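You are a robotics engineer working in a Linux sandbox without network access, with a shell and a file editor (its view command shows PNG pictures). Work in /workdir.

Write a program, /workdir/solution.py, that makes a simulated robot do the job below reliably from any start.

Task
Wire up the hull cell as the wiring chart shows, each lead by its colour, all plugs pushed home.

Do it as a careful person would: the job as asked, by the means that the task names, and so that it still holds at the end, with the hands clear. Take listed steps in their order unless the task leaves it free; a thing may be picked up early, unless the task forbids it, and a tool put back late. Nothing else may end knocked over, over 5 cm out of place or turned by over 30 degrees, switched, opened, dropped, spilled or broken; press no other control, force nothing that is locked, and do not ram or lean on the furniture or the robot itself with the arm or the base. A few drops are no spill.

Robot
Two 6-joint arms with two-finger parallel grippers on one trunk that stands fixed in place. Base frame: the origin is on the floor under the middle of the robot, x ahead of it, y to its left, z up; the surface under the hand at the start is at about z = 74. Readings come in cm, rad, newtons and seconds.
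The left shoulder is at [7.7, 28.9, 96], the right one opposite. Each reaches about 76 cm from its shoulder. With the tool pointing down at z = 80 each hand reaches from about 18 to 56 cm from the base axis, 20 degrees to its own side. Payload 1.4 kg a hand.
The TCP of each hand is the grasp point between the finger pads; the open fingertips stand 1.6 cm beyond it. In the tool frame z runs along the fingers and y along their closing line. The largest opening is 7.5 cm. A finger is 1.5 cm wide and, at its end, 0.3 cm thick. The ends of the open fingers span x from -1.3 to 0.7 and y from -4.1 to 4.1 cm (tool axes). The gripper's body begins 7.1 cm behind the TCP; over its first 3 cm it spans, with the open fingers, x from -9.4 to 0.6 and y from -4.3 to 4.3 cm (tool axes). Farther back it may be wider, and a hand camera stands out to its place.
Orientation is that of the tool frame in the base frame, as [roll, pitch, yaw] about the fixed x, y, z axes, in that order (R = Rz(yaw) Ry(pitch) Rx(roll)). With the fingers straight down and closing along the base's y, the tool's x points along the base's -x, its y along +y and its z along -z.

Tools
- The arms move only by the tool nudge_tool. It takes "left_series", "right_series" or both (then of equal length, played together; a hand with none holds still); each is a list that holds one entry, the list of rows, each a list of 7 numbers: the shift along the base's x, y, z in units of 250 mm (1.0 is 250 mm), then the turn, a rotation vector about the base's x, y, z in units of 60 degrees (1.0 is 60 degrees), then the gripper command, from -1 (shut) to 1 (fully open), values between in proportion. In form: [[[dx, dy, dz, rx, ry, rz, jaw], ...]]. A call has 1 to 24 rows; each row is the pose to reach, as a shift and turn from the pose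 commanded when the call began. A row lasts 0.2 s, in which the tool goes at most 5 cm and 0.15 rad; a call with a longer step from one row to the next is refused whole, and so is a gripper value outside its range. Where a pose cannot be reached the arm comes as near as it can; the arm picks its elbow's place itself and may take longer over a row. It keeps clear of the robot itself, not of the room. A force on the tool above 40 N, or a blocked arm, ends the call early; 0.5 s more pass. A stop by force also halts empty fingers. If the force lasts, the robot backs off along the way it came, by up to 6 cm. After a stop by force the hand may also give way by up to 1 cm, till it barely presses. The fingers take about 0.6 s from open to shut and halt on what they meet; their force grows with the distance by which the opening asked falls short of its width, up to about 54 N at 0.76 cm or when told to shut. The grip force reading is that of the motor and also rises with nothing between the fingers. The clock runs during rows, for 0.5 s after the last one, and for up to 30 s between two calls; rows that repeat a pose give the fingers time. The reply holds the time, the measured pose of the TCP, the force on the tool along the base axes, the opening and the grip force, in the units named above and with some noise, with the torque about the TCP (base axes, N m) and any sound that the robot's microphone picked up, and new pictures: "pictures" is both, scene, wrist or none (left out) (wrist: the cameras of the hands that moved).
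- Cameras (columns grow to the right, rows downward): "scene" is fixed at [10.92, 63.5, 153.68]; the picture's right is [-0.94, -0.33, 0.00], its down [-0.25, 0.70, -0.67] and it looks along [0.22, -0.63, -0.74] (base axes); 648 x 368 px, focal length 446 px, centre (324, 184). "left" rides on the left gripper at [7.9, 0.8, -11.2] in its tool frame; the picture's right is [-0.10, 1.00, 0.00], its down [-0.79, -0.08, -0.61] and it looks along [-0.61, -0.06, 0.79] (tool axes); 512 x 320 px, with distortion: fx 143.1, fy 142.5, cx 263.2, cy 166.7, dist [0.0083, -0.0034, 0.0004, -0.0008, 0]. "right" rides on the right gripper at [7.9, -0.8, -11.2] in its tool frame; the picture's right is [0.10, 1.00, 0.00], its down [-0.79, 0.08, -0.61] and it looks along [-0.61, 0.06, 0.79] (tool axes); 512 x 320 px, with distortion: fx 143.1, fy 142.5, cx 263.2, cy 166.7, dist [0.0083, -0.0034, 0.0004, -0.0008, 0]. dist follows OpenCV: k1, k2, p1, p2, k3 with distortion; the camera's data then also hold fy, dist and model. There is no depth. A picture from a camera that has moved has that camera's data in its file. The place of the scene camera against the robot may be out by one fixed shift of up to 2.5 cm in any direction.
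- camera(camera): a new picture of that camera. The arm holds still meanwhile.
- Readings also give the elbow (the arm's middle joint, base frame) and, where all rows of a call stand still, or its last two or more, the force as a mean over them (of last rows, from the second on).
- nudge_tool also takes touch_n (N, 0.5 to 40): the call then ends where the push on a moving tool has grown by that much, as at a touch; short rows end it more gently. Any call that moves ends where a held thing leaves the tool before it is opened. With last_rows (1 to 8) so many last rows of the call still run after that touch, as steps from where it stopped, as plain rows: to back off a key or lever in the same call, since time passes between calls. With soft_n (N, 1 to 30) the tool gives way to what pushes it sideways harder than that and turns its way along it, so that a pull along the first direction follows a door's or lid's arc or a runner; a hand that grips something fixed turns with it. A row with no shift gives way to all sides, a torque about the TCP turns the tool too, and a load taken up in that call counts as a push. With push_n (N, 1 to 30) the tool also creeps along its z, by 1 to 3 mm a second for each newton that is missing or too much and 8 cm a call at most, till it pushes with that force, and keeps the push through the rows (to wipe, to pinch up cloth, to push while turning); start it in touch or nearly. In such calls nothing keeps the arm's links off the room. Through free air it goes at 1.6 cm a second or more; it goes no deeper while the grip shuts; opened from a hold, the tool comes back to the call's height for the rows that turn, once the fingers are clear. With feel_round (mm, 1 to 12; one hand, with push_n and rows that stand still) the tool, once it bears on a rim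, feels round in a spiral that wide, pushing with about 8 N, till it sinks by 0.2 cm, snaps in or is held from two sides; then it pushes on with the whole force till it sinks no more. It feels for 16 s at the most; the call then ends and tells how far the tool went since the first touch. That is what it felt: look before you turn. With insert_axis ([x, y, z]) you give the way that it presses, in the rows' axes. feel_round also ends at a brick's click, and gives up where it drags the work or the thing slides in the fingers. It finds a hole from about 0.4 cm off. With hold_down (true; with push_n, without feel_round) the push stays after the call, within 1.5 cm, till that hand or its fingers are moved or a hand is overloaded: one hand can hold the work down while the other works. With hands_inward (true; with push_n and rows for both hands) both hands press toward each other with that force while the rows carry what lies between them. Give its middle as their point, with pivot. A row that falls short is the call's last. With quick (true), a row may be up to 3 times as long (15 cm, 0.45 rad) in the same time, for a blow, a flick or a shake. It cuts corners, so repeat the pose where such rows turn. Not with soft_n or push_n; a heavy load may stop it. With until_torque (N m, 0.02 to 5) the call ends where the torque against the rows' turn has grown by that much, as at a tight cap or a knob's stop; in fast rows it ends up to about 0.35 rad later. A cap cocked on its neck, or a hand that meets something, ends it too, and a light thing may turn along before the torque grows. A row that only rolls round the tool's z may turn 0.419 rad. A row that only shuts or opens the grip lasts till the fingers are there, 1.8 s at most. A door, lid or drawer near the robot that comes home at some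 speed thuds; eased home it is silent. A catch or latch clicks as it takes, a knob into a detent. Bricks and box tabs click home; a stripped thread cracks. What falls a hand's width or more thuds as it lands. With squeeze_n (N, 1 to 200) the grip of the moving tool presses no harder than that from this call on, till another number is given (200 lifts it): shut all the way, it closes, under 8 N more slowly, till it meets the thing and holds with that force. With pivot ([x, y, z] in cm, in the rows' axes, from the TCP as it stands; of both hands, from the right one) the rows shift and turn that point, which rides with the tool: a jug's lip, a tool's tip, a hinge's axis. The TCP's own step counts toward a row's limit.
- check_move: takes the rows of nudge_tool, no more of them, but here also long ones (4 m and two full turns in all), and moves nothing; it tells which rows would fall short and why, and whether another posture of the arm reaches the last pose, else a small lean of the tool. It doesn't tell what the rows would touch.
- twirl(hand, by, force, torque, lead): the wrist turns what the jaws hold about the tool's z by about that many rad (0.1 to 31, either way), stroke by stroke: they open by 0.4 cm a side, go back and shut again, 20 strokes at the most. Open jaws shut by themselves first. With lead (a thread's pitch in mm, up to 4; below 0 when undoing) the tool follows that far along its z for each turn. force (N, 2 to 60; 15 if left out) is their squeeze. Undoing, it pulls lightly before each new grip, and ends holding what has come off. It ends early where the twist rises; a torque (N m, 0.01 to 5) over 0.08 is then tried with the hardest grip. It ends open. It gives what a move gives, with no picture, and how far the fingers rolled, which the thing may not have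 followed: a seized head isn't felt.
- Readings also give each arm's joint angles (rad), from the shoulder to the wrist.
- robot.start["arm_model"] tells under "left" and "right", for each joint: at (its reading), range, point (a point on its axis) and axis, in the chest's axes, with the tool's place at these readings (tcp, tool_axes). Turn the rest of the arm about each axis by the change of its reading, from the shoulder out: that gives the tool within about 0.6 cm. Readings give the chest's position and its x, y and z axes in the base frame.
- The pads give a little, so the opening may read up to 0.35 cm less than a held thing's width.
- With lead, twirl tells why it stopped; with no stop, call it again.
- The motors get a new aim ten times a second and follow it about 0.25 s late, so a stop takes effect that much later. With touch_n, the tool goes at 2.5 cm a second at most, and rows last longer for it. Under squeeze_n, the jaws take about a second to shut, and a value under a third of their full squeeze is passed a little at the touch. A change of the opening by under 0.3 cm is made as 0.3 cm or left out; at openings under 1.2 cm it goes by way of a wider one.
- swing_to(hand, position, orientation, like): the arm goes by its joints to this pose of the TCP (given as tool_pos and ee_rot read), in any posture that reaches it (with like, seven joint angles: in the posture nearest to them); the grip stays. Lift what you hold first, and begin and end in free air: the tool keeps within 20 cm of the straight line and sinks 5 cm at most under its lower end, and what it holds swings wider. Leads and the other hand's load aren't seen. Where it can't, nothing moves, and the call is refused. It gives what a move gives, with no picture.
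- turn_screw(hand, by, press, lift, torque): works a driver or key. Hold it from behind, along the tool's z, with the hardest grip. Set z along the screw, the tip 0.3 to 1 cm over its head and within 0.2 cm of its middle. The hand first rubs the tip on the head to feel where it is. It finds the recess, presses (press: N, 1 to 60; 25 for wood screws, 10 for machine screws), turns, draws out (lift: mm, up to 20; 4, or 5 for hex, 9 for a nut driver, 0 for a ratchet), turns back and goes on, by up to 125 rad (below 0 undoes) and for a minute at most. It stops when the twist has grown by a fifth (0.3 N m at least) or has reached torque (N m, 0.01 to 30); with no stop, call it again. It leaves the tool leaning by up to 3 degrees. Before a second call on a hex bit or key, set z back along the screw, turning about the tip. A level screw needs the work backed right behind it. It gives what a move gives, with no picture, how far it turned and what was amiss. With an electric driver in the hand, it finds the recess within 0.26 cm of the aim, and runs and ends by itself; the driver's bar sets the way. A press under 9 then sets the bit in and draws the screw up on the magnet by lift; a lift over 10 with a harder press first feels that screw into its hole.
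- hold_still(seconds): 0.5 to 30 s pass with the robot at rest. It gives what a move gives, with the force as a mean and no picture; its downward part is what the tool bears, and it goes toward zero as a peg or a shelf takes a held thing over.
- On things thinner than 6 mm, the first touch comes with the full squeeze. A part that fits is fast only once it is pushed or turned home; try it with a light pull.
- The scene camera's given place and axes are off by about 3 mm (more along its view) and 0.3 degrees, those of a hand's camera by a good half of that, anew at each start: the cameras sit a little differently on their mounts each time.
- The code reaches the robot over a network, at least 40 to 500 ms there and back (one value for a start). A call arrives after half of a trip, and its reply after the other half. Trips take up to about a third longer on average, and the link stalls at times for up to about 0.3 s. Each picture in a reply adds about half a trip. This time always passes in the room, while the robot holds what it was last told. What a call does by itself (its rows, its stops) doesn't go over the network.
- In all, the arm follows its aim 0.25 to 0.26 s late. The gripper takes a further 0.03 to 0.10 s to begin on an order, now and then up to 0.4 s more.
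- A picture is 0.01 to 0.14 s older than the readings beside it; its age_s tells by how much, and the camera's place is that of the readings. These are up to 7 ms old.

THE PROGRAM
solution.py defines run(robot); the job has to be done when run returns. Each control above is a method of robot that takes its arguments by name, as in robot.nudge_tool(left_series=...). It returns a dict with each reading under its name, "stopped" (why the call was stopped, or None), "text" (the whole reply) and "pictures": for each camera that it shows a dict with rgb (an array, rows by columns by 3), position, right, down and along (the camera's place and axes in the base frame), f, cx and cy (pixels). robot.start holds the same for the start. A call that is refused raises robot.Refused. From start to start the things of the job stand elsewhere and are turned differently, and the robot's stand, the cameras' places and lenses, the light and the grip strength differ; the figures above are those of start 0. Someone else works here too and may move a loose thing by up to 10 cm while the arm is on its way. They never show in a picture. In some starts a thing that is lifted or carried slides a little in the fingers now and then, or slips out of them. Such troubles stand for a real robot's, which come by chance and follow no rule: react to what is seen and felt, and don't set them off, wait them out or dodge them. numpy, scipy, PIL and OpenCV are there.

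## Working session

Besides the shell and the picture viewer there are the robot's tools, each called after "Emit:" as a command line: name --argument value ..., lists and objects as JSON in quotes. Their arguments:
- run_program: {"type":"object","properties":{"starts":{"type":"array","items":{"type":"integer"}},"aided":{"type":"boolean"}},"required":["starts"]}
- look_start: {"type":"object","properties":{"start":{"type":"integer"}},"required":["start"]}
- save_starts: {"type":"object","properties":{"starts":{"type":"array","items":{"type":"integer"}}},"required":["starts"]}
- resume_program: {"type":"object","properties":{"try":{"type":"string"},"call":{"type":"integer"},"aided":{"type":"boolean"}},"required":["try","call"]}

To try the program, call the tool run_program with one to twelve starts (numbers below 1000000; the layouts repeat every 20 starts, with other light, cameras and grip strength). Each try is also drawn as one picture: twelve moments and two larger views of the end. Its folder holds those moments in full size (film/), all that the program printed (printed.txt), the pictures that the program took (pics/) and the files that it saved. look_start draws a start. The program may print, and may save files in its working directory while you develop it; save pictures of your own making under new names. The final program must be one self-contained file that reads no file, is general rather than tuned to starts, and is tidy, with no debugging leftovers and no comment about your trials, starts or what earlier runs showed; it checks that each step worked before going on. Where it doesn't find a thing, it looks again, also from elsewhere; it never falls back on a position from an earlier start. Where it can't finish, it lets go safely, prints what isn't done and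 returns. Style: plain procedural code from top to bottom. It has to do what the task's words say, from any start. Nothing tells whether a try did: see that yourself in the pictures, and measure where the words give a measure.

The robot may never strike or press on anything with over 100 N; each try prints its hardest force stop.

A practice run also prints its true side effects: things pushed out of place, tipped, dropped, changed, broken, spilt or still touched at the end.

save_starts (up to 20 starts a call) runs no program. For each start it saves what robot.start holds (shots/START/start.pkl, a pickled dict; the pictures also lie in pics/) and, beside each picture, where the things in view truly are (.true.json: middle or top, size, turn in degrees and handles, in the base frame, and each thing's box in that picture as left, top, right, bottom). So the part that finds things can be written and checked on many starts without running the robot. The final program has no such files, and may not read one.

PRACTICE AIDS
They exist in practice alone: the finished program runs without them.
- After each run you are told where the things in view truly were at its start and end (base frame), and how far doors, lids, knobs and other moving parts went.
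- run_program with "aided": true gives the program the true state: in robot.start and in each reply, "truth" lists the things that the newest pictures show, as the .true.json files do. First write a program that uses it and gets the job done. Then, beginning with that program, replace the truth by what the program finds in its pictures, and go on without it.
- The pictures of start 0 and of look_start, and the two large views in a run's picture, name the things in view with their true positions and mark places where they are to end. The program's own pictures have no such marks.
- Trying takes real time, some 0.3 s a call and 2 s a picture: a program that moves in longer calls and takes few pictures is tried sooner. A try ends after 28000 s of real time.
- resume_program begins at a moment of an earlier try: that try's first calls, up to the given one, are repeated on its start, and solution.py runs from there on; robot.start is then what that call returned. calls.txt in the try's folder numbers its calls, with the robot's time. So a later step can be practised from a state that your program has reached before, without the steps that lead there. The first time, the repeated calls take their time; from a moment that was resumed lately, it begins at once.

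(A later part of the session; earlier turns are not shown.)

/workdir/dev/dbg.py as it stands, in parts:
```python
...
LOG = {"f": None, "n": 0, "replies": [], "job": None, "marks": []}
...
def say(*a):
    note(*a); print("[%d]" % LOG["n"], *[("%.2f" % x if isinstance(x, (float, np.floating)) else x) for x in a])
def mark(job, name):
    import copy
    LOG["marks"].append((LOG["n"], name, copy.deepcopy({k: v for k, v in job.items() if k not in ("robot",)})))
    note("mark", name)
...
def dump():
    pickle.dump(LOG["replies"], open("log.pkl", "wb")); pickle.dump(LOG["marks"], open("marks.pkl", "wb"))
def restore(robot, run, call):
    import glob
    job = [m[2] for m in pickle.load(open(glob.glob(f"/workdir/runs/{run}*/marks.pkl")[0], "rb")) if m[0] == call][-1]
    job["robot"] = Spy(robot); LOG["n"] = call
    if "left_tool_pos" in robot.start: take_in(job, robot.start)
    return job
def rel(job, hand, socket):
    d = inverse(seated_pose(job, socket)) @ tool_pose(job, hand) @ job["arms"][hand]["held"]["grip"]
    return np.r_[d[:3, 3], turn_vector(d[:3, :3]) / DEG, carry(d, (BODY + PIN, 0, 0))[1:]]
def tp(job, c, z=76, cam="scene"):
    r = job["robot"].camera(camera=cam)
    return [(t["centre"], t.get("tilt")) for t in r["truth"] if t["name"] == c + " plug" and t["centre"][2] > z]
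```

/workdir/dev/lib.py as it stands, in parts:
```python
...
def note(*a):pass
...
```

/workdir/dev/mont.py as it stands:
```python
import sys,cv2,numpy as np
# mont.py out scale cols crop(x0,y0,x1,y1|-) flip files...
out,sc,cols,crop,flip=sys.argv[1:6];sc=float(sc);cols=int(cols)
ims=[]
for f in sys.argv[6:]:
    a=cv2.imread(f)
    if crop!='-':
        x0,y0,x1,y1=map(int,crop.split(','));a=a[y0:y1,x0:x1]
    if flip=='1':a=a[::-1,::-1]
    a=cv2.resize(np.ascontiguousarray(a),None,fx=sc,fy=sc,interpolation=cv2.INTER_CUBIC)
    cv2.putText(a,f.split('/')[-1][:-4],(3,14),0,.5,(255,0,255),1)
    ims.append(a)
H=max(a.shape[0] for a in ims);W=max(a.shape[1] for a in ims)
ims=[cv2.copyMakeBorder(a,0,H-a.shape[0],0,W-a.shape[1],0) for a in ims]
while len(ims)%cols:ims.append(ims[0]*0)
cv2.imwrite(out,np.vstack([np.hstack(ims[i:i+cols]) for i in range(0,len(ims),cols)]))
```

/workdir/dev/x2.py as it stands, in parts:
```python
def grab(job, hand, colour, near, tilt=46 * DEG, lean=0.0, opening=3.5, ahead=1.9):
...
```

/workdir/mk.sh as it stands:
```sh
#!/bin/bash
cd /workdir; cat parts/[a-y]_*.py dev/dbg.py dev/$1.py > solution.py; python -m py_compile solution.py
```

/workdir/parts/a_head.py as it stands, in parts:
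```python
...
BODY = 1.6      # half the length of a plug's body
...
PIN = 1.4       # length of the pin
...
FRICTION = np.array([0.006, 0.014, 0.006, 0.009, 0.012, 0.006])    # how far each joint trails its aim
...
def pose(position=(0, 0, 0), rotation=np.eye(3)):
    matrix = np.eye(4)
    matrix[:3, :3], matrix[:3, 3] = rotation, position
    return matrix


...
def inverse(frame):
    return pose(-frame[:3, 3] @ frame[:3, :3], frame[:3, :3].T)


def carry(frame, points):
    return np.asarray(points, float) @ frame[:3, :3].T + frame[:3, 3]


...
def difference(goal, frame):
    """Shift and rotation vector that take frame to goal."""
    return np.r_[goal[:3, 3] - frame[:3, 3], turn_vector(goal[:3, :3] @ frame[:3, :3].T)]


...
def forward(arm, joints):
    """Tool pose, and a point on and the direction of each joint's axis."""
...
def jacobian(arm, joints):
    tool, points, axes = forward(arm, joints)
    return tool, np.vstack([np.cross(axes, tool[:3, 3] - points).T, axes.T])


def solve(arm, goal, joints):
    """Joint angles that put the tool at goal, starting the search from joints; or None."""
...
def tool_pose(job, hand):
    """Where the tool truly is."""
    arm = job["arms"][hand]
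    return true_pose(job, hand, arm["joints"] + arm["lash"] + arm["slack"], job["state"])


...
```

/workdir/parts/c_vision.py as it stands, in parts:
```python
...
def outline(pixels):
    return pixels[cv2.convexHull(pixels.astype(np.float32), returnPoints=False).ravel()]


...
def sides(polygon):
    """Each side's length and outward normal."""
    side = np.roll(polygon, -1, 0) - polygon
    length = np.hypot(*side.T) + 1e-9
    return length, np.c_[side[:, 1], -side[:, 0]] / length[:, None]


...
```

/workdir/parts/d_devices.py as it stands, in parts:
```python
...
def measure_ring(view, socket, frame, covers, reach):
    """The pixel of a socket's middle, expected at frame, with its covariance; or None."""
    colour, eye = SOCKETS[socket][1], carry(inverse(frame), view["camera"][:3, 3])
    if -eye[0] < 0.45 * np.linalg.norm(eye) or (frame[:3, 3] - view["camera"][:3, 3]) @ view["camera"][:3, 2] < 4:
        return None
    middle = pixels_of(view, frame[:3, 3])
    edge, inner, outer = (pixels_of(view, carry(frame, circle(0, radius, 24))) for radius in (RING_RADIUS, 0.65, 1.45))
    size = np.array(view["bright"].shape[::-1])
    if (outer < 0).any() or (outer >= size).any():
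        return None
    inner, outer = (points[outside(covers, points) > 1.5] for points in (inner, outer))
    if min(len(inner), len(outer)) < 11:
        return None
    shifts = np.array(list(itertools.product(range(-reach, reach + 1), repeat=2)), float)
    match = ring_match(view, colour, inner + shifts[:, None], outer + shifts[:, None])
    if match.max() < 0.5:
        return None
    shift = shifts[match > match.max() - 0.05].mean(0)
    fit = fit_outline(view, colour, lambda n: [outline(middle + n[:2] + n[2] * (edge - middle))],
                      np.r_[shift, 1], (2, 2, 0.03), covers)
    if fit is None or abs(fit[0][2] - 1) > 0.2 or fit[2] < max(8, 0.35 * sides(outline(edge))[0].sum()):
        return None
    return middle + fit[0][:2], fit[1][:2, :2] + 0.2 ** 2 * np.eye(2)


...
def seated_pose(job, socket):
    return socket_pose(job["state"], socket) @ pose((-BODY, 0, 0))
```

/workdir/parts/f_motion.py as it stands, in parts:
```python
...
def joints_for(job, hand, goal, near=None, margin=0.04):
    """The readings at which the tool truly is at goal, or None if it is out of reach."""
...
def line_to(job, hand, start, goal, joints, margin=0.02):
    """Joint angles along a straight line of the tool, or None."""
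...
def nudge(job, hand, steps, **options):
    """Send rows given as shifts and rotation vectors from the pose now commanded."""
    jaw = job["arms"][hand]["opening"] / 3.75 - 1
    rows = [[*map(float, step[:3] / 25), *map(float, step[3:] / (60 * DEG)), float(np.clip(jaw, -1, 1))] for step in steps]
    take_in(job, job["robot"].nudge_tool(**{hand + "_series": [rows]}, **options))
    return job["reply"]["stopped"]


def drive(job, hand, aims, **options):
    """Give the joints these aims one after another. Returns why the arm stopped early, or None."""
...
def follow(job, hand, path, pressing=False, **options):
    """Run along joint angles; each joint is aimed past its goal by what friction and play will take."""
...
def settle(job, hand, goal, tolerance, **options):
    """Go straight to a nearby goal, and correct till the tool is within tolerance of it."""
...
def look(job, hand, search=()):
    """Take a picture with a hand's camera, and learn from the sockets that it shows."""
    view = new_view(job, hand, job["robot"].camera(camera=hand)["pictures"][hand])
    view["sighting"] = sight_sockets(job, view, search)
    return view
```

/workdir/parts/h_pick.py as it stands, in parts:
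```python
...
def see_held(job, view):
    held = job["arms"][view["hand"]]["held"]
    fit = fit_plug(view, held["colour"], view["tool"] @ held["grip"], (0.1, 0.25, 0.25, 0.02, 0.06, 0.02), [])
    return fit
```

```bash
cd /workdir; grep "settle\|lag" runs/014_start0/notes.txt | tail -32 | cut -c1-200; cat > dev/x3.py <<'EOF'
def run(robot):
    job = restore(robot, "014", 62)
    try:
        hand, colour, socket = "left", "blue", "HEAT"; arm = job["arms"][hand]
        seat = seated_pose(job, socket); axis = seat[:3, 0]; grip = arm["held"]["grip"]
        say(rel(job, hand, socket))
        K = np.array([80, 80, 80, 20, 15, 15.])
        for f in (0, 2, 4, 6, 8, 10, 12, 15, 18, 22):
            depth = rel(job, hand, socket)[0]
            goal = seat @ pose((max(depth + 0.2, -1.1), 0, 0)) @ inverse(grip)
            q = joints_for(job, hand, goal, arm["joints"])
            tool, J = jacobian(arm, q)
            lever = carry(tool @ grip, (BODY, 0, 0)) - tool[:3, 3]
            tau = J.T @ np.r_[axis * f / 100, np.cross(lever, axis * f) / 100]
            way = np.sign(np.linalg.solve(J, np.r_[axis, 0, 0, 0]))
            drive(job, hand, [q + tau / K + way * FRICTION * 0.7])
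            r = job["reply"]
            say(f, rel(job, hand, socket), "lag", (arm["aim"] - arm["joints"]) * 1e3, "ff", tau / K * 1e3, r["left_ft_force"], r["stopped"], [k for k in r if k not in job["robot"].start and k not in LOG["replies"][1][2]] or "")
            if f in (4, 10, 15, 22): say(tp(job, colour)); mark(job, "p")
        note(job["reply"]["text"])
        job["robot"].camera(camera=hand)
    except Exception: say(traceback.format_exc())
    finally: dump()
EOF
./mk.sh x3
```

```text
[35] settle left 0 [-0.06 -0.11  0.06] [-0.25  0.25 -0.3 ]
[37] lag left [ -86.    265.61 -177.39 -198.23 -419.35 -416.99] [ -80.    262.64 -171.62 -203.65 -407.78 -416.27] [ -0.47  17.88 -14.77  -2.55  -7.67  -7.97]
[37] settle left 0 [-0.18 -0.19  0.  ] [ 0.19 -0.18 -0.23]
[39] lag left [ -31.38   27.24  256.95 -269.8   -16.39  -23.76] [ -27.63   25.93  243.26 -268.25  -10.52  -21.9 ] [ -4.23  19.2    4.69  -4.1  -13.53  -9.83]
[39] settle left 0 [-0.18  0.06 -0.3 ] [ 0.37  0.2  -0.31]
[40] settle left 0 [-0.19  0.05 -1.28] [ 0.09  0.83 -0.27]
[41] lag left [  0.    23.88 -12.69 -23.06 -10.48  20.32] [ -0.18  24.98   0.33 -23.69  -6.63   6.2 ] [ -4.05  18.1   -8.32  -3.47 -17.38   5.12]
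[41] settle left 1 [-0.08  0.09 -0.2 ] [ 0.2   0.4  -0.17]
[42] lag left [  0.    30.13  -0.17 -29.96   0.     0.  ] [  0.09  25.93   0.37 -32.16  -0.33   0.1 ] [ -4.14  22.3   -8.87  -1.27 -17.06   5.02]
[45] settle left 0 [-0.17  0.25  5.83] [ 0.62  0.52 -0.56]
[46] lag left [  -4.   -160.    -28.56  183.04   -8.12  -19.43] [  -1.84 -123.77  -25.49  164.63   -3.2    -8.97] [ -6.13 -13.9  -10.96  16.12 -17.12  -8.82]
[46] settle left 1 [-0.05 -0.04  0.1 ] [-0.02  0.14 -0.3 ]
[48] lag left [-447.12 -701.79 1376.77 -699.91  813.76  847.95] [-443.1  -710.76 1354.59 -666.92  798.92  832.45] [-10.15  -4.92  13.17 -19.49  -2.28   6.68]
[48] settle left 0 [-0.24  0.01 -0.35] [-0.41  0.57 -0.28]
[50] settle left 0 [ 4.77  0.36 -2.31] [ 0.09  0.97 -0.56]
[51] lag left [ -96.18  237.67 -180.46  -60.41  -90.03  -96.32] [ -94.62  211.97 -157.61  -63.71  -70.36  -80.78] [-10.57  20.78 -13.85 -10.19 -21.95  -8.87]
[51] settle left 1 [ 0.23 -0.08 -0.06] [-0.32  0.04 -0.24]
[52] lag left [-1.57  0.   -4.83  0.   -3.95 -0.01] [ -4.58   1.58 -10.03  -1.56 -10.05  -0.96] [ -5.99  19.2   -3.8   -8.63 -11.9   -7.92]
[52] settle left 2 [-0.18  0.08 -0.23] [ 0.25  0.41 -0.07]
[53] lag left [ 0.   -0.06 12.01  0.    0.   -0.02] [-1.1  -0.2   0.61 -1.14 -2.99 -4.56] [-4.89 19.34  7.6  -7.49 -8.9  -3.37]
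[53] settle left 3 [-0.18  0.07 -0.23] [0.19 0.4  0.16]
[54] lag left [ 0.    0.    0.01 19.05 26.11 14.78] [ 2.45  0.49 -0.83 11.43 25.32 10.57] [-7.34 18.85  8.44  0.13 -8.11  0.83]
[54] settle left 4 [-0.1  -0.33 -0.16] [-0.6   0.25 -1.05]
[55] lag left [  0.     0.06  -0.05 -19.04 -26.11 -14.75] [ -0.53   0.44   0.88  -3.76 -19.98  -9.81] [ -6.8   18.48   7.51 -15.15 -14.25  -4.1 ]
[55] settle left 5 [-0.04 -0.07 -0.11] [-0.17  0.02 -0.08]
[57] settle left 0 [-0.1  -0.08  1.52] [-0.09  0.05 -0.04]
[58] lag left [  20.28 -105.25  -17.73  101.69    0.     16.07] [ 11.66 -81.96 -12.45  87.76  -4.75   8.64] [ 1.81 -4.82  2.23  0.43 -9.5   3.33]
[58] settle left 1 [-0.24  0.36 -0.39] [0.5  0.39 0.33]
[59] lag left [-18.28  28.    12.   -19.04  28.68 -14.79] [-5.5   2.05 -0.06  0.68 17.51 -5.22] [-10.97  21.13  14.29 -19.3    1.67  -6.24]
[59] settle left 2 [-0.26  0.09 -0.36] [-0.25  0.49 -0.18]
[60] lag left [ -1.97   0.13   5.29  -5.8  -26.09   0.  ] [ -5.32   2.92   7.13  -5.77 -12.56  -2.77] [ -5.66  18.21   7.16 -13.53 -11.86  -3.47]
[60] settle left 3 [-0.03 -0.01 -0.11] [-0.08  0.04  0.09]
```

Emit:
resume_program --try "014_start0" --call 62 --aided true

```text
start 0: the program ran to its end; ended at 102 s after 15 calls; force stops 0; side effects: hc blue lead b is still touched; picture: runs/015_start0/film.png
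truly, at the start (base frame, cm): red lead middle [19.5, -0.8, 74.3]; red plug middle [18.5, 26.9, 74.7], turned 66.0 degrees; red plug middle [20.2, -28.5, 74.7], turned 100.0 degrees; yellow lead middle [23.6, 3.4, 74.3]; yellow plug middle [23.0, 23.1, 74.7], turned 125.0 degrees; yellow plug middle [24.3, -16.3, 74.7], turned 102.0 degrees; black lead middle [43.1, 14.0, 74.3]; black plug middle [46.4, 37.5, 74.7], turned 7.0 degrees; black plug middle [39.7, -9.4, 74.7], turned 56.0 degrees; blue lead middle [35.3, 2.8, 74.3]; blue plug middle [34.0, 26.4, 74.7], turned 97.0 degrees; blue plug middle [36.8, -20.9, 74.7], turned 95.0 degrees; ammeter middle [49.6, -18.4, 80.4], turned -106.0 degrees; rectifier middle [54.1, 21.0, 79.1], turned -87.0 degrees; hull cell middle [53.6, 1.4, 81.1], turned -91.0 degrees; green specimen middle [33.5, 46.0, 75.2], turned 58.0 degrees
truly, at the end (base frame, cm): red lead middle [19.4, -0.8, 74.3]; red plug middle [18.5, 26.9, 74.7], turned 27.0 degrees; red plug middle [20.2, -28.5, 74.7], turned 100.0 degrees; yellow lead middle [22.1, 3.4, 74.3]; yellow plug middle [22.2, 22.8, 74.7], turned 174.0 degrees; yellow plug middle [24.4, -16.1, 74.7], turned 107.0 degrees; black lead middle [43.1, 14.0, 74.3]; black plug middle [46.4, 37.5, 74.7], turned 7.0 degrees; black plug middle [39.7, -9.4, 74.7], turned 56.0 degrees; blue lead middle [29.5, 19.7, 75.2]; blue plug middle [35.1, 31.8, 74.7], turned 40.0 degrees; blue plug middle [44.8, 20.4, 78.3], turned 15.0 degrees; rectifier middle [54.1, 21.0, 79.1], turned -87.0 degrees; hull cell middle [53.6, 1.4, 81.1], turned -91.0 degrees; green specimen middle [40.5, 46.0, 75.2], turned -53.0 degrees; black specimen middle [47.5, 46.0, 75.2], turned 21.0 degrees
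[62] [-2.17 -0.04  0.14  0.03  0.06 -0.24 -0.05  0.13]
[63] 0 [-1.31 -0.04  0.11  0.11  0.23  0.01 -0.04  0.09] lag [ -5.62  19.36  -6.35  -7.22 -10.68  -6.37] ff [0. 0. 0. 0. 0. 0.] [-2.9, -0.6, 0.6] None 
[64] 2 [-1.24 -0.06  0.12  0.34  0.37 -0.15 -0.07  0.1 ] lag [ -8.98  13.87  -9.9  -34.13  -5.82  -2.65] ff [ -2.97  -4.1   -9.79 -19.32   6.48  -0.27] [-3.3, -1.2, 1.8] None 
[65] 4 [-1.1  -0.02  0.14  0.33  0.35 -0.05 -0.03  0.12] lag [ -9.83   9.12 -17.49 -54.51   2.39  -2.93] ff [ -5.94  -8.21 -19.59 -38.65  12.94  -0.55] [-5.7, 0.2, -0.2] None 
[66] [([43.4, 20.4, 78.3], 90)]
[67] 6 [-0.92 -0.04  0.09  0.07  0.43 -0.04 -0.04  0.07] lag [-10.13   2.43 -25.55 -72.86  13.73  -4.61] ff [ -8.91 -12.33 -29.39 -58.02  19.32  -0.82] [-6.1, -0.2, -0.3] None 
[68] 8 [-0.74 -0.02  0.14  0.17  0.42 -0.01 -0.03  0.12] lag [-13.74   0.24 -35.15 -94.9   17.25  -4.57] ff [-11.88 -16.45 -39.19 -77.45  25.59  -1.1 ] [-8.6, -0.2, 0.1] None 
[69] 10 [-0.64 -0.05  0.17  0.21  0.54  0.01 -0.05  0.15] lag [ -18.54   -0.71  -44.88 -120.44   22.88   -6.86] ff [-14.85 -20.58 -49.   -96.9   31.79  -1.37] [-11.0, 1.0, 0.0] None 
[70] [([43.8, 20.4, 78.2], 89)]
[71] 12 [-0.21 -0.03  0.22  0.09  0.55  0.19 -0.02  0.19] lag [ -16.48  -10.51  -41.98 -146.14   31.78   -6.97] ff [ -17.82  -24.71  -58.81 -116.34   38.02   -1.65] [-8.4, -0.8, -1.4] None 
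[72] 15 [-0.06  0.    0.23  0.23  0.85  0.03  0.    0.19] lag [ -22.87   -8.87  -63.13 -182.53   41.16   -6.54] ff [ -22.27  -30.96  -73.54 -145.76   46.84   -2.06] [-13.4, 0.9, 0.7] None 
[73] [([44.3, 20.4, 78.3], 89)]
[74] 18 [0.13 0.02 0.29 0.26 1.08 0.04 0.02 0.24] lag [ -25.78  -13.3   -72.22 -223.     51.89   -6.66] ff [ -26.73  -37.18  -88.26 -175.04   55.93   -2.47] [-17.8, 0.8, 0.7] None 
[75] 22 [ 0.56 -0.01  0.33  0.31  0.86  0.11 -0.01  0.28] lag [ -31.01  -27.02  -84.41 -260.72   59.78   -5.99] ff [ -32.66  -45.48 -107.88 -214.14   67.93   -3.02] [-16.5, -0.8, -0.6] None ['heard']
[76] [([44.8, 20.4, 78.3], 89)]
```

```bash
cd /workdir; tail -26 runs/015_start0/notes.txt | grep -i -v "right\|chest\|elbow"; python dev/mont.py tmp/a.png 3 2 150,70,370,230 1 $(ls runs/014_start0/pics/*_left.png | tail -3) $(ls runs/015_start0/pics/*_left.png | tail -1)
```

```text
[74] 18 [0.13 0.02 0.29 0.26 1.08 0.04 0.02 0.24] lag [ -25.78  -13.3   -72.22 -223.     51.89   -6.66] ff [ -26.73  -37.18  -88.26 -175.04   55.93   -2.47] [-17.8, 0.8, 0.7] None 
[75]     l 2  t 102.20 [43.09, 20.48, 79.44] F [-16.5, -0.8, -0.6] M [-0.03, 0.04, 0.03] gap 1.28 54.30 
[75] 22 [ 0.56 -0.01  0.33  0.31  0.86  0.11 -0.01  0.28] lag [ -31.01  -27.02  -84.41 -260.72   59.78   -5.99] ff [ -32.66  -45.48 -107.88 -214.14   67.93   -3.02] [-16.5, -0.8, -0.6] None ['heard']
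[76] [([44.8, 20.4, 78.3], 89)]
[76] mark p
[76] time: 102.2
left_tool_pos: [43.09, 20.48, 79.44]
left_ee_rot: [3.108, 0.784, 3.135]
left_ft_force: [-16.5, -0.8, -0.6]
left_moment: [-0.03, 0.04, 0.03]
left_finger_gap: 1.28
left_grip_force: 54.3
left_joint angles: [0.337, 0.356, 0.0, 2.44, -0.401, 1.834, 0.241]
left joints allow a turn about the tool's z of: [2.269, -1.745]
heard: snap
```

View /workdir/tmp/a.png

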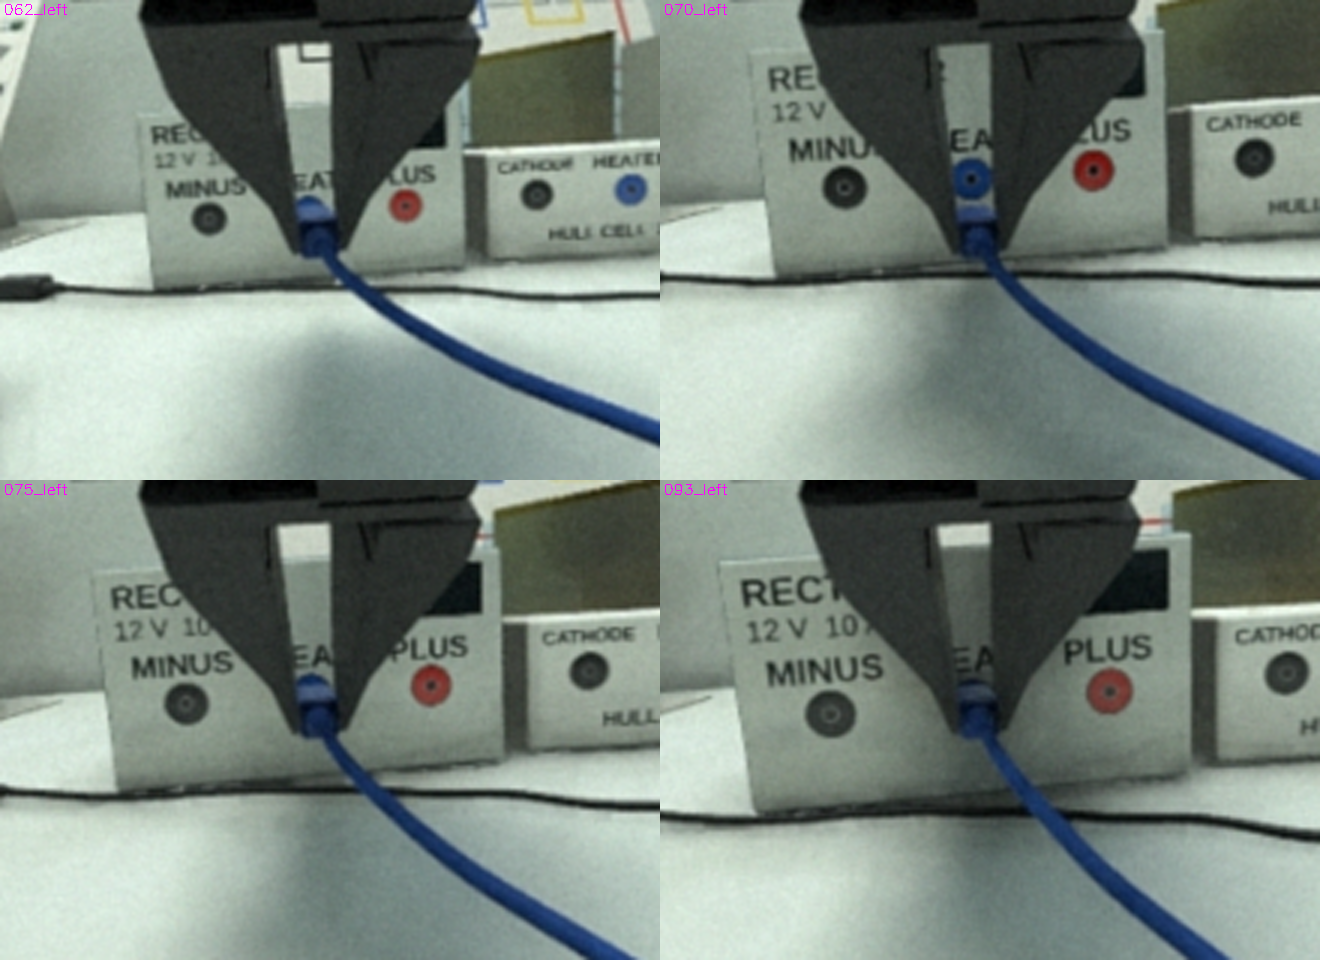

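```bash
cd /workdir; cat >> dev/dbg.py <<'EOF'
def xpush(job, hand, socket, forces, off=(0, 0), quiet=False):
    arm = job["arms"][hand]; seat = seated_pose(job, socket); axis = seat[:3, 0]; grip = arm["held"]["grip"]
    K = np.array([80, 80, 80, 20, 15, 15.]); out = []
    for f in forces:
        depth = rel(job, hand, socket)[0]
        goal = seat @ pose((max(depth + 0.2, -1.1), *off)) @ inverse(grip)
        q = joints_for(job, hand, goal, arm["joints"])
        tool, J = jacobian(arm, q)
        lever = carry(tool @ grip, (BODY, 0, 0)) - tool[:3, 3]
        tau = J.T @ np.r_[axis * f / 100, np.cross(lever, axis * f) / 100]
        way = np.sign(np.linalg.solve(J, np.r_[axis, 0, 0, 0]))
        drive(job, hand, [q + tau / K + way * FRICTION * 0.7])
        r = job["reply"]; out.append(rel(job, hand, socket))
        (note if quiet else say)(f, out[-1], r[hand + "_ft_force"], r["stopped"] or "", r.get("heard", ""))
        if r.get("heard"): break
    return np.array(out)
EOF
cat > dev/x3.py <<'EOF'
def run(robot):
    job = restore(robot, "014", 62)
    try:
        hand, colour, socket = "left", "blue", "HEAT"; arm = job["arms"][hand]
        for off in ((0.15, 0), (0.3, 0), (0.45, 0), (-0.15, 0), (-0.3, 0), (-0.45, 0), (0, 0.2), (0, 0.35), (0, 0.5), (0, -0.15), (0, -0.3), (0, -0.45)):
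            settle(job, hand, seated_pose(job, socket) @ pose((-PIN - 0.6, *off)) @ inverse(arm["held"]["grip"]), 0.12)
            o = xpush(job, hand, socket, (0, 3, 6, 9), off, True)
            say(off, o[:, 0], o[0, 6:], o[-1, 6:], tp(job, colour))
            xpush(job, hand, socket, (0,), off, True)
            follow(job, hand, line_to(job, hand, tool_pose(job, hand), seated_pose(job, socket) @ pose((-PIN - 2, *off)) @ inverse(arm["held"]["grip"]), arm["joints"]), True)
            note("back", rel(job, hand, socket))
    except Exception: say(traceback.format_exc())
    finally: dump()
EOF
./mk.sh x3
```

```text
(no output)
```

Emit:
resume_program --try "014_start0" --call 62 --aided true

```text
start 0: the program ran to its end; ended at 202 s after 121 calls; force stops 0; side effects: hc blue lead b is still touched; picture: runs/016_start0/film.png
truly, at the start (base frame, cm): red lead middle [19.5, -0.8, 74.3]; red plug middle [18.5, 26.9, 74.7], turned 66.0 degrees; red plug middle [20.2, -28.5, 74.7], turned 100.0 degrees; yellow lead middle [23.6, 3.4, 74.3]; yellow plug middle [23.0, 23.1, 74.7], turned 125.0 degrees; yellow plug middle [24.3, -16.3, 74.7], turned 102.0 degrees; black lead middle [43.1, 14.0, 74.3]; black plug middle [46.4, 37.5, 74.7], turned 7.0 degrees; black plug middle [39.7, -9.4, 74.7], turned 56.0 degrees; blue lead middle [35.3, 2.8, 74.3]; blue plug middle [34.0, 26.4, 74.7], turned 97.0 degrees; blue plug middle [36.8, -20.9, 74.7], turned 95.0 degrees; ammeter middle [49.6, -18.4, 80.4], turned -106.0 degrees; rectifier middle [54.1, 21.0, 79.1], turned -87.0 degrees; hull cell middle [53.6, 1.4, 81.1], turned -91.0 degrees; green specimen middle [33.5, 46.0, 75.2], turned 58.0 degrees
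truly, at the end (base frame, cm): red lead middle [19.4, -0.8, 74.3]; red plug middle [18.5, 26.9, 74.7], turned 27.0 degrees; red plug middle [20.2, -28.5, 74.7], turned 100.0 degrees; yellow lead middle [22.1, 3.4, 74.3]; yellow plug middle [21.9, 22.8, 74.7], turned -46.0 degrees; yellow plug middle [24.4, -16.1, 74.7], turned 107.0 degrees; black lead middle [43.1, 14.0, 74.3]; black plug middle [46.4, 37.5, 74.7], turned 7.0 degrees; black plug middle [39.7, -9.4, 74.7], turned 56.0 degrees; blue lead middle [28.0, 19.4, 75.0]; blue plug middle [35.2, 31.8, 74.7], turned 80.0 degrees; blue plug middle [41.4, 20.6, 78.0], turned 149.0 degrees; rectifier middle [54.1, 21.0, 79.1], turned -87.0 degrees; hull cell middle [53.6, 1.4, 81.1], turned -91.0 degrees; green specimen middle [40.5, 46.0, 75.2], turned -53.0 degrees; green specimen middle [33.5, 46.0, 75.2], turned 58.0 degrees
[68] (0.15, 0) [-1.41 -1.34 -1.3  -1.22] [0.11 0.  ] [0.19 0.04] [([43.2, 20.6, 78.2], 89)]
[81] (0.3, 0) [-1.41 -1.35 -1.31 -1.22] [ 0.28 -0.08] [0.31 0.02] [([43.2, 20.7, 78.1], 89)]
[90] (0.45, 0) [-1.4  -1.37 -1.27 -1.23] [ 0.36 -0.09] [ 0.41 -0.14] [([43.2, 20.8, 78.0], 89)]
[101] (-0.15, 0) [-1.17 -1.01 -0.85 -0.72] [-0.06  0.03] [0.01 0.12] [([43.7, 20.4, 78.2], 90)]
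[114] (-0.3, 0) [-1.34 -1.11 -0.99 -0.76] [-0.19 -0.06] [-0.03  0.13] [([43.7, 20.4, 78.2], 90)]
[125] (-0.45, 0) [-1.42 -1.33 -1.3  -1.23] [-0.43  0.  ] [-0.4  -0.01] [([43.2, 20.0, 78.1], 89)]
[136] (0, 0.2) [-1.39 -1.27 -1.17 -1.03] [-0.18  0.14] [-0.05  0.12] [([43.4, 20.4, 78.3], 89)]
[144] (0, 0.35) [-1.38 -1.34 -1.26 -1.16] [-0.04  0.22] [0.04 0.24] [([43.3, 20.4, 78.4], 89)]
[152] (0, 0.5) [-1.4  -1.36 -1.3  -1.23] [0.04 0.45] [0.08 0.5 ] [([43.2, 20.5, 78.6], 89)]
[160] (0, -0.15) [-1.12 -0.87 -0.59 -0.24] [-0.1  -0.01] [-0.01  0.11] [([44.2, 20.4, 78.2], 89)]
[170] (0, -0.3) [-1.41 -1.32 -1.28 -1.25] [ 0.03 -0.34] [ 0.04 -0.3 ] [([43.2, 20.4, 77.8], 89)]
[181] (0, -0.45) [-1.42 -1.35 -1.27 -1.22] [-0.07 -0.62] [-0.  -0.6] [([43.2, 20.3, 77.5], 89)]
```

```bash
cd /workdir; python - <<'EOF'
s=open('dev/x2.py').read()
open('dev/dbg.py','a').write(s[:s.index('def run')])
s=open('parts/d_devices.py').read()
s=s.replace("if min(len(inner), len(outer)) < 11:","if min(len(inner), len(outer)) < 6:")
s=s.replace("fit[2] < max(8, 0.35 * sides(outline(edge))[0].sum())","fit[2] < max(8, 0.2 * sides(outline(edge))[0].sum())")
open('parts/d_devices.py','w').write(s)
EOF
cat >> dev/dbg.py <<'EOF'
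def xalign(job, hand, socket, colour):
    arm = job["arms"][hand]
    for d, dz in ((5, -0.5), (0.7, -2.0)):
        goal = seated_pose(job, socket) @ pose((-PIN - d, 0, dz)) @ inverse(arm["held"]["grip"])
        (travel if d > 1 else settle)(job, hand, goal, 0.3 if d < 1 else 0.6); v = look(job, hand)
    fit = see_held(job, v); say(list(v["sighting"][3]), (inverse(v["tool"] @ arm["held"]["grip"]) @ fit["pose"])[:3, 3], tp(job, colour)); arm["held"]["grip"] = inverse(v["tool"]) @ fit["pose"]
    settle(job, hand, seated_pose(job, socket) @ pose((-PIN - 0.6, 0, 0)) @ inverse(arm["held"]["grip"]), 0.1); mark(job, "stand")
def dev(job, name):
    return [(t["centre"], t["yaw"]) for t in job["robot"].camera(camera="scene")["truth"] if t["name"] == name]
EOF
cat > dev/x3.py <<'EOF'
def run(robot):
    job = restore(robot, "014", 31)
    try:
        hand, colour, socket = "left", "yellow", "OUT"; arm = job["arms"][hand]
        grab(job, hand, colour, (24.3, -16.3)); xalign(job, hand, socket, colour)
        xpush(job, hand, socket, (0, 2, 4, 6, 8, 10, 12, 14)); r = job["robot"].camera(camera=hand); say([(t["name"], t["centre"], t.get("yaw")) for t in r["truth"] if t["name"] in ("ammeter", "yellow plug")])
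        xpush(job, hand, socket, (16, 18)); r = job["robot"].camera(camera=hand); say([(t["name"], t["centre"], t.get("yaw")) for t in r["truth"] if t["name"] in ("ammeter", "yellow plug")])
    except Exception: say(traceback.format_exc())
    finally: dump()
EOF
./mk.sh x3
```

```text
(no output)
```

Emit:
resume_program --try "014_start0" --call 31 --aided true

```text
start 0: the program ran to its end; ended at 102 s after 41 calls; force stops 1, the hardest at 40 N; side effects: hc yellow lead b is still touched; picture: runs/017_start0/film.png
truly, at the start (base frame, cm): red lead middle [19.5, -0.8, 74.3]; red plug middle [18.5, 26.9, 74.7], turned 66.0 degrees; red plug middle [20.2, -28.5, 74.7], turned 100.0 degrees; yellow lead middle [23.6, 3.4, 74.3]; yellow plug middle [23.0, 23.1, 74.7], turned 125.0 degrees; yellow plug middle [24.3, -16.3, 74.7], turned 102.0 degrees; black lead middle [43.1, 14.0, 74.3]; black plug middle [46.4, 37.5, 74.7], turned 7.0 degrees; black plug middle [39.7, -9.4, 74.7], turned 56.0 degrees; blue lead middle [35.3, 2.8, 74.3]; blue plug middle [34.0, 26.4, 74.7], turned 97.0 degrees; blue plug middle [36.8, -20.9, 74.7], turned 95.0 degrees; ammeter middle [49.6, -18.4, 80.4], turned -106.0 degrees; rectifier middle [54.1, 21.0, 79.1], turned -87.0 degrees; hull cell middle [53.6, 1.4, 81.1], turned -91.0 degrees; green specimen middle [33.5, 46.0, 75.2], turned 58.0 degrees
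truly, at the end (base frame, cm): red lead middle [19.5, -0.8, 74.3]; red plug middle [18.5, 26.9, 74.7], turned 66.0 degrees; red plug middle [20.2, -28.5, 74.7], turned 100.0 degrees; yellow lead middle [29.8, -0.1, 75.6]; yellow plug middle [22.8, 17.8, 74.7], turned 41.0 degrees; yellow plug middle [43.0, -13.1, 78.7], turned -99.0 degrees; black lead middle [43.1, 14.0, 74.3]; black plug middle [46.4, 37.5, 74.7], turned 7.0 degrees; black plug middle [39.7, -9.4, 74.7], turned 56.0 degrees; blue lead middle [35.3, 2.8, 74.3]; blue plug middle [34.0, 26.4, 74.7], turned 97.0 degrees; blue plug middle [36.8, -20.9, 74.7], turned 95.0 degrees; ammeter middle [50.0, -18.4, 80.4], turned -109.0 degrees; hull cell middle [53.6, 1.4, 81.1], turned -91.0 degrees; rectifier middle [54.1, 21.0, 79.1], turned -87.0 degrees; wiring chart middle [73.0, 3.4, 91.8], turned -89.0 degrees
[36] [ 24.12 -16.15  74.71] -88.32 0.97
[39] 1.00 [ 24.18 -16.39  74.68] -88.15 0.94 [0.13 0.01 0.12 0.01 0.02 0.  ]
[41]   matched [ 24.18 -16.39  74.7 ]
[41] 0.90 [ 24.11 -16.4   74.82] -88.87 0.86 [0.14 0.02 0.05 0.02 0.01 0.01]
[43] down [ 0.06 -0.03 -0.31  0.   -0.    0.  ]
[45] gap 1.30
[48] held [-0.    0.1  -0.07] 0.72 [0.1  0.02 0.03 0.02 0.01 0.01] 1.30
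[54] ['CATHODE', 'HEATER', 'ANODE', 'OUT', 'IN'] [-0.01 -0.04 -0.  ] []
[61] 0 [-1.21 -0.15  0.31  0.05 -0.42  0.14 -0.14  0.33] [-4.0, 5.9, 0.2]  
[62] 2 [-1.15 -0.09  0.33  0.3  -0.03 -0.05 -0.09  0.33] [-4.5, 2.4, 0.3]  
[63] 4 [-1.13 -0.03  0.29  0.34  0.08 -0.15 -0.04  0.29] [-7.5, 5.8, 1.6]  
[64] 6 [-1.09 -0.01  0.32  0.36  0.09 -0.11 -0.01  0.31] [-9.5, 6.3, 1.3]  
[65] 8 [-1.02  0.05  0.36  0.56  0.53 -0.24  0.04  0.33] [-10.9, 6.6, 3.6]  
[66] 10 [-0.97  0.1   0.41  0.5   0.66 -0.21  0.09  0.37] [-10.8, 5.4, 1.5]  
[67] 12 [-0.92  0.15  0.46  0.54  0.95 -0.2   0.14  0.41] [-10.0, 1.9, 1.7]  
[68] 14 [-0.89  0.19  0.45  0.62  0.96 -0.23  0.18  0.4 ] [-14.1, 6.9, 1.8]  
[69] [('yellow plug', [22.7, 17.8, 74.7], 33.0), ('yellow plug', [42.3, -13.4, 78.5], -82.0), ('ammeter', [49.6, -18.4, 80.4], -106.0)]
[70] 16 [-0.79  0.3   0.5   0.56  1.05 -0.16  0.29  0.45] [-16.0, 7.2, 1.9]  
[71] 18 [-0.3   0.68  0.74  0.72  0.76  0.37  0.7   0.7 ] [-15.2, 6.5, 1.9]  
[72] [('yellow plug', [22.8, 17.8, 74.7], 41.0), ('yellow plug', [43.0, -13.1, 78.7], -99.0), ('ammeter', [50.0, -18.4, 80.4], -109.0)]
```

```bash
cd /workdir; grep -v "search\|absorb\|plug \|^  *\[\|^ " runs/017_start0/notes.txt | sed -n '1,400p' | cut -c1-190 | grep -v "lag" | head -64
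```

```text
[32]     r 24  t 58.10 [28.28, -32.28, 97.87] F [-1.3, 2.6, -3.7] M [0.0, -0.09, -0.11] gap 7.50 0.00 
[33]     r 7  t 60.10 [27.22, -43.95, 100.56] F [-2.9, 2.1, -2.5] M [0.08, -0.09, -0.02] gap 7.50 0.00 
[33] settle right 0 [ 0.11 -0.11  0.14] [-0.34 -0.37 -0.05]
[34]     l 24  t 65.50 [23.94, -1.56, 90.45] F [-2.7, 6.6, -1.7] M [-0.01, 0.06, -0.07] gap 7.50 0.00 
[35]     l 7  t 67.40 [23.26, -13.13, 88.07] F [-2.3, 6.3, -0.5] M [-0.04, 0.02, 0.06] gap 7.50 0.10 
[35] settle left 0 [-0.08 -0.35  0.12] [-0.57  0.31 -0.25]
[36] [ 24.12 -16.15  74.71] -88.32 0.97
[37]     l 7  t 69.60 [24.7, -17.34, 85.44] F [0.5, -1.0, 3.6] M [0.07, 0.09, 0.06] gap 7.50 0.00 
[37] settle left 0 [-0.29  0.15 -0.5 ] [ 0.61  0.21 -0.1 ]
[38]     l 2  t 70.60 [24.51, -17.36, 85.02] F [1.5, -0.8, 1.9] M [0.03, 0.09, -0.03] gap 7.50 0.10 
[38] settle left 1 [-0.33  0.07 -0.08] [ 0.23  0.34 -0.15]
[39] 1.00 [ 24.18 -16.39  74.68] -88.15 0.94 [0.13 0.01 0.12 0.01 0.02 0.  ]
[40]     l 10  t 73.30 [24.09, -14.58, 77.97] F [1.3, 0.0, 2.5] M [0.06, 0.03, -0.08] gap 7.50 0.10 
[40] settle left 0 [ 0.38  0.08 -0.04] [-0.06  0.14 -0.05]
[41]   matched [ 24.18 -16.39  74.7 ]
[41] 0.90 [ 24.11 -16.4   74.82] -88.87 0.86 [0.14 0.02 0.05 0.02 0.01 0.01]
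[41] settle left 0 [ 0.16  0.03 -1.07] [-0.16  0.37 -1.11]
[42]     l 2  t 74.40 [24.1, -14.63, 77.01] F [-2.6, 2.5, 2.2] M [0.08, 0.02, 0.07] gap 3.50 0.20 
[42] settle left 1 [ 0.16  0.06 -0.1 ] [0.34 0.04 0.2 ]
[43]     l 2  t 75.40 [24.24, -14.54, 76.22] F [-0.3, 0.3, -0.1] M [0.02, -0.05, -0.01] gap 3.50 0.60 stopped in row 2 (left hand): the force on the tool passed its limit at 40 N (the readin
[43] down [ 0.06 -0.03 -0.31  0.   -0.    0.  ]
[45]     l 3  t 76.80 [24.24, -14.54, 76.21] F [0.0, 0.7, -0.4] M [0.0, 0.0, -0.02] gap 1.30 53.70 
[45] gap 1.30
[46] settle left 0 [0.14 0.06 5.7 ] [ 0.26 -0.05  0.34]
[47]     l 4  t 78.30 [24.31, -14.08, 81.49] F [-0.9, 0.0, -2.8] M [-0.08, -0.01, -0.03] gap 1.30 53.80 
[47] settle left 1 [ 0.05 -0.3   0.36] [-0.64  0.2  -0.21]
[48] held [-0.    0.1  -0.07] 0.72 [0.1  0.02 0.03 0.02 0.01 0.01] 1.30
[48] mark held
[49]     l 24  t 83.90 [35.73, -11.7, 79.15] F [0.1, -0.8, 1.5] M [0.05, 0.06, -0.04] gap 1.30 53.90 
[49] settle left 0 [-0.26  0.17 -0.12] [ 0.06  0.44 -0.41]
[50] settle left 0 [ 3.66 -0.95 -1.81] [ 0.22  0.72 -0.55]
[51]     l 4  t 85.40 [39.26, -12.33, 77.0] F [-4.1, 4.9, 2.2] M [-0.06, -0.06, 0.04] gap 1.30 53.90 
[51] settle left 1 [ 0.14 -0.38  0.39] [-0.55 -0.31 -0.1 ]
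[52]     l 2  t 86.30 [39.41, -12.54, 77.19] F [-3.4, 4.8, 1.8] M [-0.08, -0.1, 0.06] gap 1.30 54.30 
[52] settle left 2 [ 0.   -0.15  0.21] [-0.7 -0.4 -0.1]
[54] ['CATHODE', 'HEATER', 'ANODE', 'OUT', 'IN'] [-0.01 -0.04 -0.  ] []
[54] settle left 0 [ 0.15 -0.06  2.16] [-0.85 -1.26 -0.97]
[55]     l 3  t 87.70 [39.45, -12.65, 78.98] F [-0.2, -0.3, -1.5] M [-0.09, 0.05, -0.06] gap 1.30 54.10 
[55] settle left 1 [0.1  0.04 0.37] [-0.21 -0.37  0.21]
[56]     l 2  t 88.70 [39.63, -12.48, 79.09] F [3.2, -5.0, -2.6] M [-0.03, 0.07, -0.07] gap 1.30 54.10 
[56] settle left 2 [-0.06 -0.11  0.27] [-0.5   0.21 -0.05]
[57]     l 2  t 89.60 [39.37, -12.28, 78.83] F [-3.7, 4.1, 0.1] M [-0.06, -0.12, 0.02] gap 1.30 54.50 
[57] settle left 3 [ 0.16 -0.33  0.51] [-0.95 -0.67  0.04]
[58]     l 2  t 90.60 [39.61, -12.26, 78.99] F [1.4, -2.5, -0.7] M [0.11, 0.09, -0.05] gap 1.30 54.10 
[58] settle left 4 [-0.04 -0.34  0.37] [-0.86 -0.07 -0.35]
[59]     l 2  t 91.50 [39.08, -12.73, 79.03] F [2.7, -4.8, -2.2] M [0.12, -0.03, 0.07] gap 1.30 53.70 
[59] settle left 5 [ 0.2  -0.1   0.32] [-0.49 -0.42  0.18]
[60]     l 2  t 92.50 [39.21, -12.74, 79.15] F [1.7, -3.7, -2.2] M [0.05, 0.07, -0.04] gap 1.30 53.90 
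[60] mark stand
[61]     l 2  t 93.50 [40.25, -12.95, 79.64] F [-4.0, 5.9, 0.2] M [-0.01, -0.01, 0.03] gap 1.30 54.30 
[61] 0 [-1.21 -0.15  0.31  0.05 -0.42  0.14 -0.14  0.33] [-4.0, 5.9, 0.2]  
[62]     l 2  t 94.40 [40.33, -12.91, 79.68] F [-4.5, 2.4, 0.3] M [-0.09, -0.16, 0.12] gap 1.30 54.10 
[62] 2 [-1.15 -0.09  0.33  0.3  -0.03 -0.05 -0.09  0.33] [-4.5, 2.4, 0.3]  
[63]     l 2  t 95.40 [40.38, -12.87, 79.65] F [-7.5, 5.8, 1.6] M [-0.1, -0.19, 0.11] gap 1.30 54.00 
[63] 4 [-1.13 -0.03  0.29  0.34  0.08 -0.15 -0.04  0.29] [-7.5, 5.8, 1.6]  
[64]     l 2  t 96.30 [40.42, -12.84, 79.67] F [-9.5, 6.3, 1.3] M [-0.09, -0.19, 0.09] gap 1.30 54.30 
[64] 6 [-1.09 -0.01  0.32  0.36  0.09 -0.11 -0.01  0.31] [-9.5, 6.3, 1.3]  
[65]     l 2  t 97.30 [40.5, -12.81, 79.73] F [-10.9, 6.6, 3.6] M [0.1, -0.02, 0.04] gap 1.30 53.90 
[65] 8 [-1.02  0.05  0.36  0.56  0.53 -0.24  0.04  0.33] [-10.9, 6.6, 3.6]  
[66]     l 2  t 98.20 [40.57, -12.78, 79.78] F [-10.8, 5.4, 1.5] M [0.0, -0.13, 0.06] gap 1.30 54.10 
[66] 10 [-0.97  0.1   0.41  0.5   0.66 -0.21  0.09  0.37] [-10.8, 5.4, 1.5]  
[67]     l 2  t 99.20 [40.63, -12.74, 79.84] F [-10.0, 1.9, 1.7] M [0.09, 0.0, 0.05] gap 1.30 54.10 
[67] 12 [-0.92  0.15  0.46  0.54  0.95 -0.2   0.14  0.41] [-10.0, 1.9, 1.7]  
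[68]     l 2  t 100.20 [40.68, -12.71, 79.84] F [-14.1, 6.9, 1.8] M [-0.08, -0.09, 0.07] gap 1.30 53.70 
```

```bash
cd /workdir; grep -o "stopped in row.*" runs/017_start0/notes.txt; cat > dev/x3.py <<'EOF'
def run(robot):
    job = restore(robot, "014", 62)
    try:
        hand, colour, socket = "left", "blue", "HEAT"; arm = job["arms"][hand]
        rng = np.random.default_rng(0); grip = arm["held"]["grip"]; seat = seated_pose(job, socket)
        settle(job, hand, seat @ pose((-5, 0, 0)) @ inverse(grip), 1)
        def err(goal): return carry(inverse(goal @ grip) @ tool_pose(job, hand) @ grip, (3, 0, 0))[1:]
        def shake(centre, amps):
            rows = [centre + a * FRICTION for a in amps] + [centre]
            f0 = forward(arm, arm["aim"])[0]
            nudge(job, hand, [difference(forward(arm, r)[0], f0) for r in rows], quick=True); arm["aim"] = centre
        pats = {"2row": np.repeat(np.linspace(1.8, 0.5, 11) * (-1) ** np.arange(11), 2), "1row": np.linspace(2.6, 0.6, 22) * (-1) ** np.arange(22), "1row short": np.linspace(2.6, 0.6, 10) * (-1) ** np.arange(10)}
        for name, amps in pats.items():
            E = []; bias = np.zeros(6); B = []
            for k in range(9):
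                goal = seat @ pose((-5 + rng.uniform(-.5, .5), *rng.uniform(-.5, .5, 2))) @ inverse(grip)
                q = joints_for(job, hand, goal, arm["joints"])
                shake(q + bias, amps); arm["lash"] = np.zeros(6); B.append(arm["aim"] - arm["joints"]); bias = np.mean(B, 0); E.append(err(goal))
            say(name, np.array(E).T.round(2).tolist(), "bias", np.mean(B, 0) * 1e3, np.std(B, 0) * 1e3)
    except Exception: say(traceback.format_exc())
    finally: dump()
EOF
./mk.sh x3
```

```text
stopped in row 2 (left hand): the force on the tool passed its limit at 40 N (the readings are from after the stop); the commanded pose is now the measured one
```

Emit:
resume_program --try "014_start0" --call 62 --aided true

```text
start 0: the program ran to its end; ended at 212 s after 28 calls; force stops 0; side effects: hc blue lead b is still touched; picture: runs/018_start0/film.png
truly, at the start (base frame, cm): red lead middle [19.5, -0.8, 74.3]; red plug middle [18.5, 26.9, 74.7], turned 66.0 degrees; red plug middle [20.2, -28.5, 74.7], turned 100.0 degrees; yellow lead middle [23.6, 3.4, 74.3]; yellow plug middle [23.0, 23.1, 74.7], turned 125.0 degrees; yellow plug middle [24.3, -16.3, 74.7], turned 102.0 degrees; black lead middle [43.1, 14.0, 74.3]; black plug middle [46.4, 37.5, 74.7], turned 7.0 degrees; black plug middle [39.7, -9.4, 74.7], turned 56.0 degrees; blue lead middle [35.3, 2.8, 74.3]; blue plug middle [34.0, 26.4, 74.7], turned 97.0 degrees; blue plug middle [36.8, -20.9, 74.7], turned 95.0 degrees; ammeter middle [49.6, -18.4, 80.4], turned -106.0 degrees; rectifier middle [54.1, 21.0, 79.1], turned -87.0 degrees; hull cell middle [53.6, 1.4, 81.1], turned -91.0 degrees; green specimen middle [33.5, 46.0, 75.2], turned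 58.0 degrees
truly, at the end (base frame, cm): red lead middle [19.4, -0.8, 74.3]; red plug middle [18.5, 26.9, 74.7], turned 27.0 degrees; red plug middle [20.2, -28.5, 74.7], turned 100.0 degrees; yellow lead middle [22.1, 3.4, 74.3]; yellow plug middle [22.2, 22.7, 74.7], turned 40.0 degrees; yellow plug middle [24.4, -16.1, 74.7], turned 100.0 degrees; black lead middle [43.1, 14.0, 74.3]; black plug middle [46.4, 37.5, 74.7], turned 7.0 degrees; black plug middle [39.7, -9.4, 74.7], turned 56.0 degrees; blue lead middle [27.6, 19.0, 75.2]; blue plug middle [35.2, 31.8, 74.7], turned 54.0 degrees; blue plug middle [40.2, 20.2, 78.4], turned 131.0 degrees; rectifier middle [54.1, 21.0, 79.1], turned -87.0 degrees; hull cell middle [53.6, 1.4, 81.1], turned -91.0 degrees; green specimen middle [40.5, 46.0, 75.2], turned -53.0 degrees; green specimen middle [33.5, 46.0, 75.2], turned 58.0 degrees
[72] 2row [[-0.01, -0.1, 0.11, -0.05, -0.09, -0.03, 0.14, 0.11, 0.08], [0.35, 0.27, -0.21, 0.04, 0.15, 0.08, 0.02, -0.26, -0.07]] bias [-0.83  7.94 -1.84  9.68 -7.63 -0.71] [1.96 3.3  3.   4.84 2.05 1.89]
[81] 1row [[0.08, -0.06, -0.05, -0.06, -0.01, 0.02, -0.11, -0.06, -0.06], [0.45, -0.11, 0.01, 0.17, 0.1, -0.16, 0.15, 0.06, 0.03]] bias [-0.61  9.29 -3.6  12.15 -6.63  0.3 ] [1.96 2.42 2.13 3.39 2.49 1.95]
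[90] 1row short [[-0.09, 0.07, 0.08, -0.02, -0.01, -0.19, 0.14, -0.03, -0.07], [0.39, 0.22, 0.0, -0.22, -0.07, 0.02, -0.1, -0.01, 0.08]] bias [-1.    8.1  -3.92 13.46 -5.25  0.47] [2.45 3.76 3.11 1.94 1.97 1.37]
```

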